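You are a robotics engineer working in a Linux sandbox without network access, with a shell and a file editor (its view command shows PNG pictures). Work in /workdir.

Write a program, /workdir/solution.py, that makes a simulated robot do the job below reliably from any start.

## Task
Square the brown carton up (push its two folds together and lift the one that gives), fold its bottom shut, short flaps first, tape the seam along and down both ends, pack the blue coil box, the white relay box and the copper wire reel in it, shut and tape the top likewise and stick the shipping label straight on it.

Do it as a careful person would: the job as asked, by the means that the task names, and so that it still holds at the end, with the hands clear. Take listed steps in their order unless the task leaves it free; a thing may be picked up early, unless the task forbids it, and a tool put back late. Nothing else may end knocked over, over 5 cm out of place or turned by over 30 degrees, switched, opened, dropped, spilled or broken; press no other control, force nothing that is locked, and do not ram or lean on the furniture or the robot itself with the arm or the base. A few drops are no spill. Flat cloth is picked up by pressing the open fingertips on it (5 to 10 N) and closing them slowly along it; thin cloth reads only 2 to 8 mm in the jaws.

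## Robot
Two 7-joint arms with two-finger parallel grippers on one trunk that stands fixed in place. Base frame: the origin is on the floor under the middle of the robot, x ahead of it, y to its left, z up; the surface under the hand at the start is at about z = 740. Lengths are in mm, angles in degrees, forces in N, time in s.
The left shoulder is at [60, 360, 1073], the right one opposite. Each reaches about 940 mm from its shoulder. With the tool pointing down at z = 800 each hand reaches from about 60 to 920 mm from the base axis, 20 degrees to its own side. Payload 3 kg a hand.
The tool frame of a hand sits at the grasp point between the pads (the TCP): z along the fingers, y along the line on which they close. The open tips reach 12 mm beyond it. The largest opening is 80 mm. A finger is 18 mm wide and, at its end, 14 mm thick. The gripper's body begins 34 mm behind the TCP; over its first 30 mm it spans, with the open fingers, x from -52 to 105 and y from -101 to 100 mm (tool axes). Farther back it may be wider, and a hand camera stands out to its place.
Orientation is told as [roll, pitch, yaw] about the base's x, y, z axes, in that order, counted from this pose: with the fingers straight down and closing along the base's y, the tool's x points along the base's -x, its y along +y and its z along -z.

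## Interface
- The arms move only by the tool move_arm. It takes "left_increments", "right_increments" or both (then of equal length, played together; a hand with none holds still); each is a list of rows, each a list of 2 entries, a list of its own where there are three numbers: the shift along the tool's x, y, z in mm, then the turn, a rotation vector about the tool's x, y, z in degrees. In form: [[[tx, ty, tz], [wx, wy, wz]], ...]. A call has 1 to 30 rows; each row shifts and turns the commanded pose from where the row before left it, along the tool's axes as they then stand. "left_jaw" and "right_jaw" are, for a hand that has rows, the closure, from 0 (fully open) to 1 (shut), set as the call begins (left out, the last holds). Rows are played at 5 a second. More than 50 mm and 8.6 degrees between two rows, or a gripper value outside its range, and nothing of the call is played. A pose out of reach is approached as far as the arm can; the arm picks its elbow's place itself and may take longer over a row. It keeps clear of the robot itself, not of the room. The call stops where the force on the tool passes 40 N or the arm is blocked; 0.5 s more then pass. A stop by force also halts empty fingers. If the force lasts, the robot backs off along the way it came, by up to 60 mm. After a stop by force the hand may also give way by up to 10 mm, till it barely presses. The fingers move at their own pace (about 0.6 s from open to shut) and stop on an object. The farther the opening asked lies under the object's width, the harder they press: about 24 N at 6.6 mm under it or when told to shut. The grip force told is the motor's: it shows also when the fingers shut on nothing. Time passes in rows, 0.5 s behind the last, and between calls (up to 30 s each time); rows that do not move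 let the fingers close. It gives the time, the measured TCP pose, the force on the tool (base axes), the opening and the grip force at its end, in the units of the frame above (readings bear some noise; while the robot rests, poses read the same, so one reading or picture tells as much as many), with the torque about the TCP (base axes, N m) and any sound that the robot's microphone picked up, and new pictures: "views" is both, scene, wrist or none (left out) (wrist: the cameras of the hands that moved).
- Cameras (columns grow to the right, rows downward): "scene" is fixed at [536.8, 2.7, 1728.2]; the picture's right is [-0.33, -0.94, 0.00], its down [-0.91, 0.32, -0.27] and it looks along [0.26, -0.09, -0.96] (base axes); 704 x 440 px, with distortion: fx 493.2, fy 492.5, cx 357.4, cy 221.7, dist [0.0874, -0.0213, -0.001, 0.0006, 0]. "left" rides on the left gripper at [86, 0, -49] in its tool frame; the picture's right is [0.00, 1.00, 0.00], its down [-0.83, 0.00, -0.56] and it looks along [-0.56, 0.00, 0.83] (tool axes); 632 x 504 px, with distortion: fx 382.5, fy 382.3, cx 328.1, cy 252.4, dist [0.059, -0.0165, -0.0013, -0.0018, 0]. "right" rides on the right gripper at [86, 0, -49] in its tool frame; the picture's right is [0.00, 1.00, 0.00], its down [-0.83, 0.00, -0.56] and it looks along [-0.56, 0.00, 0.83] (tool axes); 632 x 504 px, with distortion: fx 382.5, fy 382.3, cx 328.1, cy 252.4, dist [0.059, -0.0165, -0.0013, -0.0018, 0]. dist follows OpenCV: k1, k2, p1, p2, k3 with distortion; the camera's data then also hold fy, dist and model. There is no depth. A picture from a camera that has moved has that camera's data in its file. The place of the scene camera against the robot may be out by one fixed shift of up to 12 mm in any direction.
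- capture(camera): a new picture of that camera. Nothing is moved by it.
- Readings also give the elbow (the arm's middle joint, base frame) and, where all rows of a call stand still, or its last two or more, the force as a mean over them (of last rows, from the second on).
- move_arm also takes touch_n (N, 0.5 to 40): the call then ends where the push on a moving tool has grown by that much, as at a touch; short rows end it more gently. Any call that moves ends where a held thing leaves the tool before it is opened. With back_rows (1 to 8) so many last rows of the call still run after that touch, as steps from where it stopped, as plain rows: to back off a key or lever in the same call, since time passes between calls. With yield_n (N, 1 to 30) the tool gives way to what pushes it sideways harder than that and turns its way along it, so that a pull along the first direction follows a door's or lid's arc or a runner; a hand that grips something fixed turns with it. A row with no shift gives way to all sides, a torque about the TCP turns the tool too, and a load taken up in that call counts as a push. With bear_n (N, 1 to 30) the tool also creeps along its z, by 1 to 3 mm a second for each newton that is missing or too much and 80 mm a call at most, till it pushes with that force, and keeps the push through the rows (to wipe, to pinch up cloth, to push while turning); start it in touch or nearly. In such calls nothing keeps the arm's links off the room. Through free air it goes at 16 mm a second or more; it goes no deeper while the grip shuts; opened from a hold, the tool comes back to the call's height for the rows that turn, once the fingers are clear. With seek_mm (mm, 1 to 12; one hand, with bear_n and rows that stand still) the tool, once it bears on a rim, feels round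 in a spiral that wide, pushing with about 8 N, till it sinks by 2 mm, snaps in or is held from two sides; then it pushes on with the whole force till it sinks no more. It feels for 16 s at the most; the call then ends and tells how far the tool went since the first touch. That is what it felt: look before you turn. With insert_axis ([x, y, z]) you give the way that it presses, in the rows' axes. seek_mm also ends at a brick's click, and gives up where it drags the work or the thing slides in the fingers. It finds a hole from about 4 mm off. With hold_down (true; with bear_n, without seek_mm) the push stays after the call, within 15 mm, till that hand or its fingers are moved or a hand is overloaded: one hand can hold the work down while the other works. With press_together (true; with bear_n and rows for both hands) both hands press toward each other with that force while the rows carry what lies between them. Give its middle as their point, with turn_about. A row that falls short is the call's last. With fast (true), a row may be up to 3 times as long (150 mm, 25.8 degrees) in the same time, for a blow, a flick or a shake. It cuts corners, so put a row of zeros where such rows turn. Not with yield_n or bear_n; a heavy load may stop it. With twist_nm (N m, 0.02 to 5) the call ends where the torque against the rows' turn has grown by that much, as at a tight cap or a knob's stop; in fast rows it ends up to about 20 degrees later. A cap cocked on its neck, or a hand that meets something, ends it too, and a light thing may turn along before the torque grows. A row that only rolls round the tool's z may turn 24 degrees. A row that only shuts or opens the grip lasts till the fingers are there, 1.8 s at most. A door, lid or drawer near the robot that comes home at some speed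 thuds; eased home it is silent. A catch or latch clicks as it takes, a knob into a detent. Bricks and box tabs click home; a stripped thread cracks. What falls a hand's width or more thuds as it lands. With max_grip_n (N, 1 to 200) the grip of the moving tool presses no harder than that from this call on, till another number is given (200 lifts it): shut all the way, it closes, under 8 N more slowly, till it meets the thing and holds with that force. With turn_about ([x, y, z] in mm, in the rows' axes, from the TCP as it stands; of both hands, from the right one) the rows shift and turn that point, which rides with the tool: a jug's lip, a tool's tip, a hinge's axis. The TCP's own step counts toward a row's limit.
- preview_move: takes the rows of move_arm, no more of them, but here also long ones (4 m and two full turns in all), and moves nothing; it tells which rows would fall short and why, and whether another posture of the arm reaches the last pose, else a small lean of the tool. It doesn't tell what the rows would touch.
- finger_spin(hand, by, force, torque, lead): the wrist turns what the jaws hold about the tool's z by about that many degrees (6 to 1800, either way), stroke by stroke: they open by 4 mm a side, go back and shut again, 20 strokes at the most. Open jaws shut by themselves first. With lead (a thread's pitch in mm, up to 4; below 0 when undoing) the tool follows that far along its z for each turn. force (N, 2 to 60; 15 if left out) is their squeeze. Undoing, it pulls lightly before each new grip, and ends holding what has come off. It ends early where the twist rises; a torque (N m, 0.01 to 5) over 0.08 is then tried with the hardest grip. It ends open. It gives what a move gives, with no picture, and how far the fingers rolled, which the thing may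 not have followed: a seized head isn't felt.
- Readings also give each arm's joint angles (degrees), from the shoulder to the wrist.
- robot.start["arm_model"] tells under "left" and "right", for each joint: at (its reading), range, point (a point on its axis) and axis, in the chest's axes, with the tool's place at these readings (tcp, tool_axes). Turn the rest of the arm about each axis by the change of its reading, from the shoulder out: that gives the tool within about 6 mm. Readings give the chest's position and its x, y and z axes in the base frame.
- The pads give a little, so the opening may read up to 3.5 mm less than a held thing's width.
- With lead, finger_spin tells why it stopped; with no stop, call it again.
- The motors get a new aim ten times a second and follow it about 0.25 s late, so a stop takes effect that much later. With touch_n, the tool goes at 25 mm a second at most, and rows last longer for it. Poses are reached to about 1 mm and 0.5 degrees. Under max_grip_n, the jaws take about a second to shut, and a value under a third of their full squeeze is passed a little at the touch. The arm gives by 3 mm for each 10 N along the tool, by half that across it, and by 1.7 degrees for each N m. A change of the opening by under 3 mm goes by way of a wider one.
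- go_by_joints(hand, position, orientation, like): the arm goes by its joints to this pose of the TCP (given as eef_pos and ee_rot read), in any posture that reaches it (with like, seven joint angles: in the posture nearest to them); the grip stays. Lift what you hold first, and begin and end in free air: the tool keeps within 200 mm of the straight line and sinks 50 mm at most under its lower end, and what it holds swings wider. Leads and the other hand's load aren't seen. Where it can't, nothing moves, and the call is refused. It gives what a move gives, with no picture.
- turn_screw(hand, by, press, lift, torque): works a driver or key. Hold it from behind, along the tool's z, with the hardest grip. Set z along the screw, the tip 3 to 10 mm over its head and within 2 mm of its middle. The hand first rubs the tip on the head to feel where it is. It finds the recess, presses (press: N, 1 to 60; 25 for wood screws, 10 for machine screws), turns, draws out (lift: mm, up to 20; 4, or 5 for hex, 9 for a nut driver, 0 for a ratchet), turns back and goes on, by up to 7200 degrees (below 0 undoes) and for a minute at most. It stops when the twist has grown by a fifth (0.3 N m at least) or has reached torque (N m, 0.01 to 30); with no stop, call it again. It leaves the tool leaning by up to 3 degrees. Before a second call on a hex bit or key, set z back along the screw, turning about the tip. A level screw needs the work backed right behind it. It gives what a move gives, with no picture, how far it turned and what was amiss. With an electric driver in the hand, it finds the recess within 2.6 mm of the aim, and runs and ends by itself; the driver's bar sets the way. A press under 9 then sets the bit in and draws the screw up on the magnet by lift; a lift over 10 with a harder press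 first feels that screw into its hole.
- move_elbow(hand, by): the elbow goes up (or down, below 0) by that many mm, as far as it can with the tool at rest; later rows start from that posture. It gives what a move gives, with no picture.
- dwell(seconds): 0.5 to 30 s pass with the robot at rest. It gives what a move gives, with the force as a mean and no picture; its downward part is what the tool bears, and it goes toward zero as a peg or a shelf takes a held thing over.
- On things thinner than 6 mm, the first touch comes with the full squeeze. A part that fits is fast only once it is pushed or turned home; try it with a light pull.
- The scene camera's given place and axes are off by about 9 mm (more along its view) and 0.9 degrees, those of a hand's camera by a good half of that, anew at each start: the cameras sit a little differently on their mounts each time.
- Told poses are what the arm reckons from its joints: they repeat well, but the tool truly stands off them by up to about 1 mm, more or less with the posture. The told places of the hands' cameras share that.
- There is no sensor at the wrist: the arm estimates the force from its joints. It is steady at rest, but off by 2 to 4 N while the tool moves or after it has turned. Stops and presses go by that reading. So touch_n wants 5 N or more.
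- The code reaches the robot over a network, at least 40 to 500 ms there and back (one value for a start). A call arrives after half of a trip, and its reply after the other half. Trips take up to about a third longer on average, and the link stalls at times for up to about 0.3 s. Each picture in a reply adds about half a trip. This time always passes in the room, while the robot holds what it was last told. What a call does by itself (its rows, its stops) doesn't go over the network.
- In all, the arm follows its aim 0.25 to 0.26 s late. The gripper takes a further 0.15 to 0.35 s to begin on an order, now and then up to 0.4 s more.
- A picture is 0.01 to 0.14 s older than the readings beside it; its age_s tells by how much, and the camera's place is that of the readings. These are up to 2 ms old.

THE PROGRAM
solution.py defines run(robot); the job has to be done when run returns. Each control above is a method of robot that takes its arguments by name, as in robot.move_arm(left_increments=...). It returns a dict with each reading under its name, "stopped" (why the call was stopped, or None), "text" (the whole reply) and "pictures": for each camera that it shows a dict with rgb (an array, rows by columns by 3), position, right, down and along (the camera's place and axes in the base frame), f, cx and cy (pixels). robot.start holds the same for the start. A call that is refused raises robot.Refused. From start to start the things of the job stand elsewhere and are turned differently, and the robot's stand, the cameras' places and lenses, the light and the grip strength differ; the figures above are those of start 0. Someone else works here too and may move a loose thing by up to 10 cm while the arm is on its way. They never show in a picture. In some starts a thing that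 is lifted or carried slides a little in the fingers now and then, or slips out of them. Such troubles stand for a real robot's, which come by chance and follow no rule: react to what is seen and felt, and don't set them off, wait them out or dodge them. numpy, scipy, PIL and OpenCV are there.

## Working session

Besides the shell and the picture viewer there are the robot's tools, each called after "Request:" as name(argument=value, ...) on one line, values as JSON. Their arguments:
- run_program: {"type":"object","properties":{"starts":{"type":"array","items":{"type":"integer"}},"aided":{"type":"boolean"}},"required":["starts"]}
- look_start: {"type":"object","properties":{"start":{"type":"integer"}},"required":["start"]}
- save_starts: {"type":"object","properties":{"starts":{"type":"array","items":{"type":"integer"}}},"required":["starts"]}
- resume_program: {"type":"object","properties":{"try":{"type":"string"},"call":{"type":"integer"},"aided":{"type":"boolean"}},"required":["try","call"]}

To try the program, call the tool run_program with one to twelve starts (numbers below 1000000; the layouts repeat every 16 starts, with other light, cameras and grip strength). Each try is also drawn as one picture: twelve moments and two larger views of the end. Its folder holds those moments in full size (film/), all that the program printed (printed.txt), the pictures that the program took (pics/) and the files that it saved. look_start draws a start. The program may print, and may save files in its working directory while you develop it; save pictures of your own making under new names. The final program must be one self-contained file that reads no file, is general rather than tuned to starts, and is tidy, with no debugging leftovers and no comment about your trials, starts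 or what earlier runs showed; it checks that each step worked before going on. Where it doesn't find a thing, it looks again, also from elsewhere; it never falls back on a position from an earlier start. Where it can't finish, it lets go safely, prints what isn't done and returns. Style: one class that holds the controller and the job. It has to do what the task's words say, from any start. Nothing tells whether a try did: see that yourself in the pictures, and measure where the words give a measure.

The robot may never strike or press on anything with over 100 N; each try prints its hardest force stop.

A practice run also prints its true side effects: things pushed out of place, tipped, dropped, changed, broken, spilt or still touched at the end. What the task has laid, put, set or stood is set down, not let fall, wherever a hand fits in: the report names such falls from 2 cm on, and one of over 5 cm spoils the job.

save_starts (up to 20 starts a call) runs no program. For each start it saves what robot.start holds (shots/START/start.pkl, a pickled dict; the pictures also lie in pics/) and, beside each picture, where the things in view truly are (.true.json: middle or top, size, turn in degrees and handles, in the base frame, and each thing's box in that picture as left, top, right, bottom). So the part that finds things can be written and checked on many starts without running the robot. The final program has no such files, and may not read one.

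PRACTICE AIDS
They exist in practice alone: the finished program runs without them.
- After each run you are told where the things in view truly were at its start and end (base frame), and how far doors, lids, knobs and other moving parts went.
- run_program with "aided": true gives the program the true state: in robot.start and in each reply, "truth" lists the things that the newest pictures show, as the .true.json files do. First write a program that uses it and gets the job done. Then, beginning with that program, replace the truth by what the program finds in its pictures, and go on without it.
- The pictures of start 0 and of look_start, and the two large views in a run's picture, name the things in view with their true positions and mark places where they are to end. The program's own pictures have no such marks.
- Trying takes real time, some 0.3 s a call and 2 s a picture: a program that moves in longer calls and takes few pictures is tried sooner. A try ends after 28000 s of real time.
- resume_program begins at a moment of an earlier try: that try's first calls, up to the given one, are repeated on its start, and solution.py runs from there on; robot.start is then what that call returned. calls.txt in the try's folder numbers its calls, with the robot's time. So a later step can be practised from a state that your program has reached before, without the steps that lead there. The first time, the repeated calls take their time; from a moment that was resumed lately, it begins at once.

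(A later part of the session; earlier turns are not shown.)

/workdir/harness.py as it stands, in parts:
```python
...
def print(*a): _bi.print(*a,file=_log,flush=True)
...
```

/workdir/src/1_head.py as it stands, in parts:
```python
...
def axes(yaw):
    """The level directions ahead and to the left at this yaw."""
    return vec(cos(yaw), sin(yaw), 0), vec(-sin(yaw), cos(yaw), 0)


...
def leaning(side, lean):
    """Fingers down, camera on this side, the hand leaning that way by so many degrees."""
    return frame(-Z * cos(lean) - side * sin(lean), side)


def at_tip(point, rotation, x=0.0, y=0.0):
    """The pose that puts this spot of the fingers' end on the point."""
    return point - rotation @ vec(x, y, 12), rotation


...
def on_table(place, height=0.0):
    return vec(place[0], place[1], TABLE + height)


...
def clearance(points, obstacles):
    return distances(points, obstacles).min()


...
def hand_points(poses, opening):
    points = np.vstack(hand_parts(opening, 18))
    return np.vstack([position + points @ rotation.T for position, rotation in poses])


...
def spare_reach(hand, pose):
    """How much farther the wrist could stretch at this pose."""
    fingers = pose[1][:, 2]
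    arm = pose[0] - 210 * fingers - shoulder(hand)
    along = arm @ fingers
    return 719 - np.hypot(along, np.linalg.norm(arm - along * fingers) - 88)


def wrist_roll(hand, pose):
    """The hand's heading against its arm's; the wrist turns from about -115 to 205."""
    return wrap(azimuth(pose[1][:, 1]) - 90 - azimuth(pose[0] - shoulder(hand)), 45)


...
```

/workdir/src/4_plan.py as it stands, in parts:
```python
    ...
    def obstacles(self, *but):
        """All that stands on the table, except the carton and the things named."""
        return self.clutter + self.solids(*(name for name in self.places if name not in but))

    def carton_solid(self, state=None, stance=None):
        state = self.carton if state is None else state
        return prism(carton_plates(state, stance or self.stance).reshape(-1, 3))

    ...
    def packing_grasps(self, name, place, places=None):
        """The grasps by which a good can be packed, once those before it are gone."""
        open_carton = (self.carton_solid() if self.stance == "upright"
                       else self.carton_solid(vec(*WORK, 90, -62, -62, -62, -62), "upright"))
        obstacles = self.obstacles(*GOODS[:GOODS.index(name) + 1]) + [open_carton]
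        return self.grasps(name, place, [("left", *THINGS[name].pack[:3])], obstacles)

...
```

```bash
        """Set one good on the carton's floor, with the hand turned so that it fits in."""
        self.open_out()
        self.park("right")
        thing = THINGS[name]
        if not self.packing_grasps(name, self.places[name]):
            plan = self.plan_shift(name, placed(disc(145, 0), self.carton))
            if plan is None:
                raise RuntimeError(f"the {name} can't be reached")
            self.shift_good(name, *plan)
            raise RuntimeError(f"the {name} had to be moved first")
        grasp = self.packing_grasps(name, self.places[name])[0]
        self.pick(name, "left", lambda place: self.grasp_pose(name, place, grasp), grasp.opening, thing.size[1])
        lean, _, _, (along, across, height), roll = thing.pack
        s, w = axes(self.carton[2])
        pose = at_tip(on_table(self.carton, height) + s * along + w * across, turn(w, -roll) @ leaning(-w, lean))
        above = shifted(pose, (190 - height) * Z)
        self.rise("left", height=above[0][2])
        self.travel(left=[above, shifted(pose, 40 * Z)], step=35)
        self.move(left=pose, step=8, rest=2)
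        self.grip("left", thing.size[1] + (22 if roll else 10))
        del self.held["left"], self.places[name]
        self.move(left=[shifted(pose, 20 * Z - 0.3 * roll * s), shifted(above, -roll * s)], step=20, views="both")

    def pinching(self, place, back=0.0, up=0.0):
        """The left jaws above and below the label's free end."""
        ahead, left = axes(place[2])
        return at_tip(on_table(place, 74.6 + up) - ahead * (36 + back), frame(ahead - Z, left))

    def take_label(self):
        """Pinch the label's free end and peel it off upward."""
        def room(shift):
            poses = [self.pinching(self.places[LABEL], back, up) for back, up in ((0, 0), (45, 0), (45, 60))]
            return clearance(hand_points(poses, 44), [self.carton_solid(self.carton + np.pad(shift, (0, 6)))])

        state = self.view_carton()
        w = axes(state[2])[1][:2]
        shift = next((-k * w for k in range(0, 100, 15) if room(-k * w) > 12), -100 * w)
        if shift.any():
            self.drag(state[:3], state[:3] + vec(*shift, 0), self.top()[2] - TABLE)
            self.carton[:2] += shift
            self.view_carton()
        place = self.places[LABEL]
        ahead = axes(place[2])[0]
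        self.travel(left=looking(on_table(place, 260) - 190 * ahead, on_table(place, 75)), views="wrist")
        self.look_again(LABEL, "left")
        place = self.places[LABEL]
        self.travel(left=[self.pinching(place, 45, 80), self.pinching(place, 45)], jaws={"left": 44})
        self.move(left=self.pinching(place), step=12)
        self.grip("left", 0)
        self.held["left"] = SimpleNamespace(name=LABEL, width=0)
        self.move(left=self.pinching(place, 0, 130), step=10, views="both")

    def stick_label(self):
        """Lay the label on the left flap, free end first, pin it, let go and dab it down."""
        self.take_label()
        s, w = axes(self.carton[2])
        line = self.top() + 38 * w

        def laying(angle, up, back=0.0):
            return at_tip(line + s * (45 - 82 * cos(angle) - back) + Z * (82 * sin(angle) + up), frame(s - Z, w))

        def dabbing(along, up):
            return at_tip(line + s * along + Z * up, leaning(s, 20), x=9)

        self.travel(left=[laying(53, 50), laying(53, 8)], step=30)
        self.move(left=[laying(53, -2), laying(45, -2), laying(35, -2), laying(25, -2), laying(15, -1),
                        laying(9, 0)], step=8, views="both")
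        self.travel(right=[dabbing(85, 110), dabbing(85, 20)], jaws={"right": 16})
        self.move(right=[dabbing(34, 12), dabbing(34, -4)], step=8, rest=1)
        self.move(left=laying(9, 6), jaws={"left": 14}, rest=4)
        del self.held["left"], self.places[LABEL]
        self.move(left=[laying(9, 6, 15), laying(9, 6, 40)], step=6)
        self.move(left=shifted(laying(9, 90, 60), 130 * w))
        for along in (5, -20, -45):
            self.move(right=[dabbing(along + 25, 15), dabbing(along, 15), dabbing(along, -4)], step=10, rest=1)
        self.move(right=[dabbing(-45, 30), dabbing(-45, 110)])
        self.view_carton()

    # ------------------------------------------------------------ the job

    def steps(self):
        return [("find the things", self.survey),
                ("make room", self.make_room),
                ("square the carton up", self.square_up),
                ("stand it up", self.stand_up),
                ("shut and tape the bottom", self.seal),
                ("turn it over", self.turn_over),
                *((f"pack the {name}", lambda name=name: self.pack(name)) for name in GOODS),
                ("shut and tape the top", self.seal),
                ("stick the label on", self.stick_label)]

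    def attempt(self, title, step):
        for _ in range(4):
            try:
                step()
                return True
            except RuntimeError as trouble:
                print(f"Trying to {title}: {trouble}")
                self.let_go()
        return False

    def run(self):
        steps = self.steps()
        while steps and self.attempt(*steps[0]):
            steps.pop(0)
        self.attempt("take the hands away", lambda: self.park(*HANDS))
        print("Not done: " + "; ".join(title for title, _ in steps) if steps else "The job is done.")
E
python3 - <<'E'
p='/workdir/src/1_head.py'; s=open(p).read()
s=s.replace('''WORK = np.array([680.0, -120.0, -30.0])  # where both hands reach all of the standing carton
''','''HOVER = 115.0  # how far back from a grasp the hand stops to look

# Places that suit the arms' reach: for standing the carton up, for working on it, for flipping it.
STANDING = np.array([655.0, -130.0, 0.0])
WORK = np.array([680.0, -120.0, -30.0])
FLIPPING = np.array([660.0, -130.0, 0.0])
''')
open(p,'w').write(s)
E
cat > harness.py <<'E'


# ======== development harness ========
import os as _os, pickle as _pk, time as _tm, builtins as _bi, traceback as _tb
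np.set_printoptions(precision=1,suppress=True,linewidth=250)
_log=open('log.txt','w')
def print(*a): _bi.print(*a,file=_log,flush=True)
_TN={GUN:'red tape gun'}
class Dev(CartonPacker):
    truth={}; n=0; fresh=[]
    def call(s,control,**k):
        t=_tm.process_time(); r=super().call(control,**k); s.n+=1
        for x in r.get('truth') or []: s.truth[x['name']]=x
        s.fresh=r.get('truth') or s.fresh
        if r.get('pictures'):
            _os.makedirs('rec',exist_ok=True)
            _pk.dump(dict(readings={a:b for a,b in s.readings.items() if a not in('pictures',)},truth=s.fresh,state=s.dump(),
                pictures={c:{**p,'rgb':cv2.imencode('.png',np.uint8(p['rgb'])[:,:,::-1])[1]} for c,p in r['pictures'].items()}),open('rec/%03d.pkl'%s.n,'wb'))
        return r
    def dump(s): return {a:b for a,b in vars(s).items() if a not in('robot','pictures','readings')}
    def where(s): return '>'.join(f.name for f in _tb.extract_stack()[:-2] if f.filename.endswith('solution.py') and f.name not in('run','attempt','<lambda>','<module>','move','travel','spot_carton','find_carton'))
    def move(s,left=None,right=None,**k):
        try: return super().move(left,right,**k)
        finally:
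            o=''
            for h,p in(('left',left),('right',right)):
                if p is None: continue
                g=p if isinstance(p,tuple) else p[-1]; P,R=s.pose(h); q=np.array(s.readings[h+'_joint angles'])
                lim=np.minimum(q-[-164,-99,-164,6,-164,-33,-209],[164,99,164,174,164,179,119]-q)
                o+=' %s%s e%.1f F%s w%.1f'%(h[0],P.round().astype(int),np.linalg.norm(P-g[0]),s.force(h).round().astype(int),s.opening(h))+(' LIM%d=%d'%(lim.argmin()+1,q[lim.argmin()]) if lim.min()<8 else '')
                if h=='right' and 'right' in s.held: o+=' T%.2f el%d'%(vec(*s.readings['right_wrist_torque'])@R[:,2],s.readings['right_elbow'][2])
            print('%3d %5.1f %s%s %s %s%s'%(s.n,s.readings['time_s'],s.where(),o,s.heard[:60],'PIC' if k.get('views') else '',' STOP '+s.readings['stopped'][:100] if s.readings['stopped'] else ''))
            if k.get('views') and s.held: s.inhand()
    def inhand(s):
        for h,t in s.held.items():
            for x in s.fresh:
                if x['name']==_TN.get(t.name,t.name): P,R=s.pose(h); print('      inhand',t.name,R.T@(vec(*x['centre'])-P))
    def true_place(s,n):
        t=next((x for x in s.fresh if x['name']==_TN.get(n,n)),None)
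        if not t: return None
        if n==GUN: return vec(*(vec(*t['handles'][0])+57*axes(t['yaw'])[0])[:2],t['yaw']) if 'handles' in t else None
        return vec(*t['centre'][:2],t['yaw']+90*(n==LABEL))
    def spot(s,n,pics,near=None,span=125):
        r=super().spot(n,pics,near,span)
        if 'calibrate' not in s.where():
            t=s.true_place(n); e=None
            if r and t is not None: e=r.place-t; e[2]=wrap(e[2],0,THINGS[n].period)
            print('      spot',n,[p.camera for p in pics],r and '%s sc%.2f sh%.2f'%(r.place,r.score,r.share),'err',e, '' if r else t)
        return r
    def spot_carton(s,pics,guess,span=125,swing=20):
        r=super().spot_carton(pics,guess,span,swing)
        if 'calibrate' not in s.where():
            T={x['name'][13:]:x for x in s.fresh if x['name'].startswith('brown carton')}; e=''
            if '' in T:
                c=vec(*T['']['centre'])
                if s.stance=='lying': e=r.place[:3]-vec(*c[:2],T['']['yaw']+90)
                else:
                    f=carton_plates(r.place,s.stance)[[1,3]].mean(1); d=f-c; d=d[np.linalg.norm(d,axis=1).argmin()]
                    e=vec(*d,wrap(r.place[2]-T['']['yaw'],0,90))
            print('      carton',s.stance,''.join(p.camera[0] for p in pics),r.place.round().astype(int),'sc%.2f sh%.2f'%(r.score,r.share),'err',e,' '.join(''.join(w[0] for w in n.split())+'=%d'%t['now'] for n,t in sorted(T.items()) if 'now' in t and ('wall' not in n or n=='left wall')))
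        return r
    def calibrate(s,pics):
        super().calibrate(pics); print('      mounts',s.mounts)
    def choose_site(s):
        r=super().choose_site(); p,sp=s.opening_room(r); print('      site',r,'room %.0f spare %.0f'%(clearance(p,s.obstacles(*GOODS)),sp),'table',s.table,'clutter',len(s.clutter)); return r
    def attempt(s,title,step):
        titles=[t for t,_ in s.steps()]; k=titles.index(title) if title in titles else -1
        if 0<=k<FIRST: return True
        if k>LAST: return False
        print('== %d %s call %d t %.1f cpu %.0f'%(k,title,s.n,s.readings['time_s'],_tm.process_time()))
        _pk.dump(s.dump(),open('cp%d.pkl'%k,'wb'))
        return super().attempt(title,step)
def run(robot):
    j=Dev(robot)
    if RESUME: vars(j).update(_pk.load(open('/workdir/runs/%s/cp%d.pkl'%(RESUME,FIRST),'rb')))
    try: j.run()
    except Exception: print(_tb.format_exc()); raise
E
cat > build.sh <<'E'
#!/bin/bash
# build.sh final | build.sh LAST [RUN FIRST]
cd /workdir; cat src/*.py > solution.py
if [ "$1" != final ]; then echo "LAST=${1:-99}; RESUME='$2'; FIRST=${3:-0}" >> solution.py; cat harness.py >> solution.py; fi
python3 -m py_compile solution.py; [ -n "$2" ] && grep "^== $3 " runs/$2/log.txt; true
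E
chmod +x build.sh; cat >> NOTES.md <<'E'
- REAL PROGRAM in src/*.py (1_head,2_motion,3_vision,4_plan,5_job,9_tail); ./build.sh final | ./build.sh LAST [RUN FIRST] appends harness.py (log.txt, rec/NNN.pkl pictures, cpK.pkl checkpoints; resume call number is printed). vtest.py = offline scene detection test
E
cat > ptest.py <<'E'
import sys,pickle,glob,time,numpy as np
from types import SimpleNamespace as NS
exec(''.join(open(f).read() for f in sorted(glob.glob('/workdir/src/*.py'))))
np.set_printoptions(precision=0,suppress=True,linewidth=200)
import json
GUNS={}
for L in map(int,sys.argv[1:]):
    d={}
    for s in(L,L+16):
        for f in glob.glob(f'shots/{s}/pics/*.true.json'):
            for t in json.load(open(f))['things']: d[t['name']]=t
    j=CartonPacker(NS(start=pickle.load(open(f'shots/{L}/start.pkl','rb')))); t0=time.time()
    for n in(*GOODS,LABEL): j.places[n]=vec(*d[n]['centre'][:2],d[n]['yaw']+90*(n==LABEL))
    c=d['brown carton']; j.carton=vec(*c['centre'][:2],c['yaw']+90,2,0,0,0,0)
    g=d.get('red tape gun'); j.places[GUN]=vec(*(vec(*g['handles'][0])+57*axes(g['yaw'])[0])[:2],g['yaw']) if g else vec(725,j.carton[1]-385,j.carton[2]+5)
    m=d.get('masking tape',{'centre':[790,c['centre'][1]+520]})['centre']; j.clutter=[prism(placed(disc(60,35),vec(*m[:2],0)))]; j.table=vec(565,-900),vec(1080,m[1]+75)
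    def sh(name,grasp,spot,setting): print('   move',name,j.places[name],grasp.hand,grasp.lean,round(grasp.heading),'->',spot,round(setting.heading)); j.places[name]=spot
    j.shift_good=sh; c0=j.carton[:3]
    try: j.make_room()
    except RuntimeError as e: print('   FAIL',e)
    p,sp=j.opening_room(j.site); print(L,c0,'site',j.site,'room %.0f spare %.0f work %.0f'%(clearance(p,j.obstacles(*GOODS)),sp,clearance(j.working_room(),j.obstacles(*GOODS))),[len(j.packing_grasps(n,j.places[n])) for n in GOODS],'%.1fs'%(time.time()-t0))
E
python3 ptest.py $(seq 0 15)
```

```text
   move blue coil box [613.  32.  -2.] left 0 -2 -> [625. 330.   0.] 0
0 [ 740. -120.    0.] site [ 640. -120.    0.] room 21 spare 40 work 53 [2, 0, 8] 0.8s
   move blue coil box [679. -17. 115.] left 0 115 -> [655. 270. 120.] 120
   move copper wire reel [811.  -6. 145.] left -15 150 -> [610. 360.   0.] 150
   move white relay box [628. 133.  42.] left 0 42 -> [610. 180.  90.] 90
1 [ 726. -207.    1.] site [ 640. -160.   16.] room 35 spare 40 work 50 [1, 1, 10] 2.3s
   move blue coil box [677.  31. 150.] left 0 330 -> [640. 285.   0.] 0
2 [ 723. -187.    2.] site [ 680. -200.    8.] room 14 spare 40 work 25 [2, 1, 2] 0.6s
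   move blue coil box [718. -38. -81.] left 0 99 -> [640. 330.   0.] 180
   move white relay box [ 611.    3. -130.] left 0 50 -> [745. 195.  90.] 90
3 [ 740. -220.    0.] site [ 680. -160.    8.] room 14 spare 40 work 30 [2, 1, 8] 2.3s
   move blue coil box [662.  25. 101.] left 0 101 -> [640. 285.   0.] 180
   FAIL there is no room for white relay box
4 [ 740. -270.    0.] site [ 680. -200.    8.] room 12 spare 40 work 20 [2, 0, 5] 3.3s
   move blue coil box [ 705.  -53. -149.] left 0 31 -> [715. 150. 120.] 120
   move copper wire reel [ 701.   53. -165.] left 0 30 -> [820. 150.   0.] 300
5 [ 799. -300.   -5.] site [ 660. -200.    8.] room 23 spare 40 work 10 [1, 1, 2] 1.8s
   move copper wire reel [630.  69. 102.] left 0 30 -> [610. 195.   0.] 30
6 [ 735. -206.   18.] site [ 640. -200.   16.] room 0 spare 40 work -30 [0, 2, 8] 0.9s
   move white relay box [638.  22.  57.] left 0 57 -> [640. 255.  60.] 60
   move blue coil box [750.  56.  56.] left 0 56 -> [640. 375.   0.] 0
7 [ 755. -190.   -1.] site [ 680. -160.    8.] room 26 spare 40 work 43 [2, 1, 4] 1.1s
   move blue coil box [688. -14.  74.] left 0 74 -> [655. 255.  60.] 60
   move copper wire reel [805.  26.  61.] right -15 210 -> [610. 165.   0.] 210
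   move blue coil box [655. 255.  60.] left 0 60 -> [655. 270.  30.] 30
8 [ 708. -200.    6.] site [ 660. -160.    8.] room 26 spare 40 work 44 [1, 0, 6] 1.1s
   move blue coil box [ 724.   60. -120.] left 0 60 -> [640. 375.   0.] 0
9 [ 694. -136.    9.] site [ 680. -100.    8.] room 21 spare 40 work 44 [2, 1, 4] 0.8s
   move blue coil box [664. 168. -26.] left 0 -26 -> [640. 420. 150.] 330
10 [712. -24.   9.] site [640.   0.  16.] room 15 spare 40 work 34 [2, 1, 7] 0.8s
   move blue coil box [650. 156.  42.] left 0 42 -> [700. 255.  30.] 30
11 [669. -51.  13.] site [640. -20.   8.] room 21 spare 40 work 44 [1, 1, 8] 0.7s
   move blue coil box [ 676.  106. -125.] left 0 55 -> [655. 255.  60.] 60
12 [ 740. -111.   -7.] site [ 640. -100.    0.] room 20 spare 40 work 46 [1, 0, 2] 0.7s
   move copper wire reel [780. -46. -55.] left -15 120 -> [655. 255.   0.] 120
13 [ 699. -214.   13.] site [ 660. -180.    8.] room 7 spare 40 work 18 [0, 0, 9] 0.8s
   move blue coil box [ 715.   79. -171.] left 0 9 -> [670. 375.   0.] 0
14 [ 723. -142.    7.] site [ 680. -100.    8.] room 27 spare 40 work 45 [2, 2, 1] 0.7s
   move white relay box [665. -39.  10.] left 0 10 -> [655. 300.   0.] 0
   move blue coil box [ 698.   84. -157.] left 0 23 -> [775. 225. 150.] 330
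15 [ 678. -210.    3.] site [ 640. -180.    8.] room 7 spare 40 work 27 [1, 1, 6] 1.9s
```

```bash
cd /workdir; cat >> ptest.py <<'E'
    for n in GOODS:
        if not j.packing_grasps(n,j.places[n]):
            pl=j.places[n]; print('     no pack',n,pl,'label',j.places[LABEL],'table y',j.table[1][1])
            if '-v' in sys.argv[0] or True:
              ob=j.obstacles(n)+[j.carton_solid()]
              for hand,lean in product(HANDS,(0,-15,-28,20)):
                o=''
                for h in(0,180,90,270):
                    g=NS(hand=hand,lean=lean,shift=0,depth=14,heading=pl[2]+h,opening=THINGS[n].size[1]+22)
                    ah=axes(pl[2]+h)[0]; P=at_tip(on_table(pl,22),leaning(-ah,lean))
                    if spare_reach(hand,P)>-10: o+=' |h%d sp%.0f ro%.0f cl%.0f'%(h,spare_reach(hand,P),wrist_roll(hand,P),clearance(hand_points([P],g.opening),ob))
                if o: print('        ',hand,lean,o)
E
python3 ptest.py 0 4 6 8 12 13
```

```text
   move blue coil box [613.  32.  -2.] left 0 -2 -> [625. 330.   0.] 0
0 [ 740. -120.    0.] site [ 640. -120.    0.] room 21 spare 40 work 53 [2, 0, 8] 1.3s
     no pack white relay box [879.  40. -95.] label [843. 185.   0.] table y 480.0
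         left -28  |h270 sp1 ro196 cl-21
   move blue coil box [662.  25. 101.] left 0 101 -> [640. 285.   0.] 180
   FAIL there is no room for white relay box
4 [ 740. -270.    0.] site [ 680. -200.    8.] room 12 spare 40 work 20 [2, 0, 5] 3.4s
     no pack white relay box [ 737. -101.  116.] label [843.  35.   0.] table y 330.0
         left -15  |h0 sp26 ro150 cl3 |h90 sp6 ro-120 cl12
         left -28  |h0 sp53 ro150 cl2 |h90 sp21 ro-119 cl13
         left 20  |h180 sp37 ro-30 cl3 |h270 sp13 ro61 cl12
         right 0  |h0 sp76 ro95 cl3 |h180 sp76 ro-85 cl3 |h90 sp76 ro185 cl9 |h270 sp76 ro5 cl12
         right -15  |h0 sp78 ro95 cl3 |h180 sp68 ro-85 cl15 |h90 sp124 ro185 cl12 |h270 sp18 ro5 cl12
         right -28  |h0 sp74 ro95 cl2 |h180 sp57 ro-84 cl23 |h90 sp154 ro185 cl13
         right 20  |h0 sp64 ro95 cl17 |h180 sp77 ro-85 cl3 |h90 sp-2 ro185 cl-0 |h270 sp137 ro5 cl12
   move copper wire reel [630.  69. 102.] left 0 30 -> [610. 195.   0.] 30
6 [ 735. -206.   18.] site [ 640. -200.   16.] room 0 spare 40 work -30 [0, 2, 8] 0.8s
     no pack blue coil box [ 752.  138. -167.] label [779.   9.  -2.] table y 380.0
         left 0  |h0 sp74 ro211 cl-7 |h180 sp74 ro31 cl-7 |h90 sp74 ro-59 cl14 |h270 sp74 ro121 cl-7
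         left -15  |h0 sp116 ro211 cl-9 |h180 sp24 ro31 cl-17 |h90 sp43 ro-59 cl1 |h270 sp98 ro121 cl11
         left -28  |h0 sp142 ro211 cl-11 |h90 sp12 ro-59 cl-9 |h270 sp112 ro120 cl21
         left 20  |h0 sp6 ro211 cl-19 |h180 sp127 ro31 cl-9 |h90 sp104 ro-59 cl6 |h270 sp32 ro121 cl-38
         right -15  |h0 sp-5 ro157 cl-9
         right -28  |h0 sp25 ro157 cl-11
         right 20  |h180 sp8 ro-23 cl-9
   move blue coil box [688. -14.  74.] left 0 74 -> [655. 255.  60.] 60
   move copper wire reel [805.  26.  61.] right -15 210 -> [610. 165.   0.] 210
   move blue coil box [655. 255.  60.] left 0 60 -> [655. 270.  30.] 30
8 [ 708. -200.    6.] site [ 660. -160.    8.] room 26 spare 40 work 44 [1, 0, 6] 1.0s
     no pack white relay box [717.  99. 113.] label [845. 146.   7.] table y 430.0
         left 0  |h0 sp94 ro135 cl-7 |h180 sp94 ro-45 cl-7 |h90 sp94 ro225 cl-7 |h270 sp94 ro45 cl28
         left -15  |h0 sp127 ro134 cl-9 |h180 sp52 ro-45 cl-9 |h90 sp128 ro225 cl14 |h270 sp52 ro44 cl14
         left -28  |h0 sp148 ro134 cl-8 |h180 sp12 ro-45 cl-8 |h90 sp149 ro225 cl8 |h270 sp11 ro44 cl-3
         left 20  |h0 sp37 ro135 cl-10 |h180 sp137 ro-46 cl-10 |h90 sp37 ro224 cl-27 |h270 sp137 ro45 cl15
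         right 0  |h0 sp0 ro78 cl-7 |h180 sp0 ro-102 cl-7 |h90 sp0 ro168 cl-7 |h270 sp0 ro-12 cl28
         right -15  |h180 sp8 ro-102 cl-9 |h90 sp48 ro168 cl14
         right -28  |h180 sp11 ro-102 cl-8 |h90 sp79 ro168 cl8
         right 20  |h0 sp10 ro78 cl-10 |h270 sp61 ro-12 cl15
   move blue coil box [ 676.  106. -125.] left 0 55 -> [655. 255.  60.] 60
12 [ 740. -111.   -7.] site [ 640. -100.    0.] room 20 spare 40 work 46 [1, 0, 2] 0.7s
     no pack white relay box [779. 104.  92.] label [893. 112. -15.] table y 430.0
         left 0  |h0 sp38 ro112 cl-7 |h180 sp38 ro-68 cl-7 |h90 sp38 ro202 cl-7 |h270 sp38 ro22 cl5
         left -15  |h0 sp55 ro111 cl-13 |h180 sp15 ro-68 cl-13 |h90 sp84 ro202 cl10
         left -28  |h0 sp64 ro111 cl-12 |h180 sp-9 ro-68 cl-20 |h90 sp112 ro202 cl20
         left 20  |h0 sp6 ro112 cl-15 |h180 sp59 ro-69 cl-14 |h270 sp96 ro22 cl27
         right -28  |h90 sp17 ro149 cl20
         right 20  |h270 sp1 ro-31 cl27
   move copper wire reel [780. -46. -55.] left -15 120 -> [655. 255.   0.] 120
13 [ 699. -214.   13.] site [ 660. -180.    8.] room 7 spare 40 work 18 [0, 0, 9] 0.8s
     no pack blue coil box [ 918. -172.   26.] label [778. 100.  18.] table y 380.0
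         right -28  |h180 sp3 ro194 cl36
     no pack white relay box [679. 150.  85.] label [778. 100.  18.] table y 380.0
         left 0  |h0 sp146 ro104 cl-7 |h180 sp146 ro-76 cl-7 |h90 sp146 ro194 cl-7 |h270 sp146 ro14 cl5
         left -15  |h0 sp156 ro103 cl-9 |h180 sp130 ro-76 cl-17 |h90 sp193 ro194 cl10 |h270 sp90 ro14 cl-7
         left -28  |h0 sp158 ro103 cl-5 |h180 sp112 ro-76 cl-27 |h90 sp220 ro194 cl8 |h270 sp38 ro14 cl-15
         left 20  |h0 sp124 ro104 cl-20 |h180 sp157 ro-77 cl-9 |h90 sp70 ro194 cl-44 |h270 sp205 ro14 cl15
         right 0  |h0 sp-1 ro46 cl-7 |h180 sp-1 ro-134 cl-7 |h90 sp-1 ro136 cl-7 |h270 sp-1 ro-44 cl5
         right -15  |h180 sp34 ro-134 cl-17 |h90 sp34 ro135 cl10
         right -28  |h180 sp56 ro-134 cl-27 |h90 sp57 ro135 cl8
         right 20  |h0 sp43 ro46 cl-20 |h270 sp44 ro-45 cl15
```

```bash
cd /workdir; ls; wc -l src/*; cat build.sh
```

```text
__pycache__
build.sh
dev.py
harness.py
kin.py
last.sh
layouts.py
m.sh
mont.py
pics
ptest.py
runs
shots
solution.py
src
start0
t.py
tools_sheet.py
vis.py
vtest.py
  362 src/1_head.py
  140 src/2_motion.py
  378 src/3_vision.py
  114 src/4_plan.py
  502 src/5_job.py
    4 src/9_tail.py
 1500 total
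#!/bin/bash
# build.sh final | build.sh LAST [RUN FIRST]
cd /workdir; cat src/*.py > solution.py
if [ "$1" != final ]; then echo "LAST=${1:-99}; RESUME='$2'; FIRST=${3:-0}" >> solution.py; cat harness.py >> solution.py; fi
python3 -m py_compile solution.py; [ -n "$2" ] && grep "^== $3 " runs/$2/log.txt; true
```

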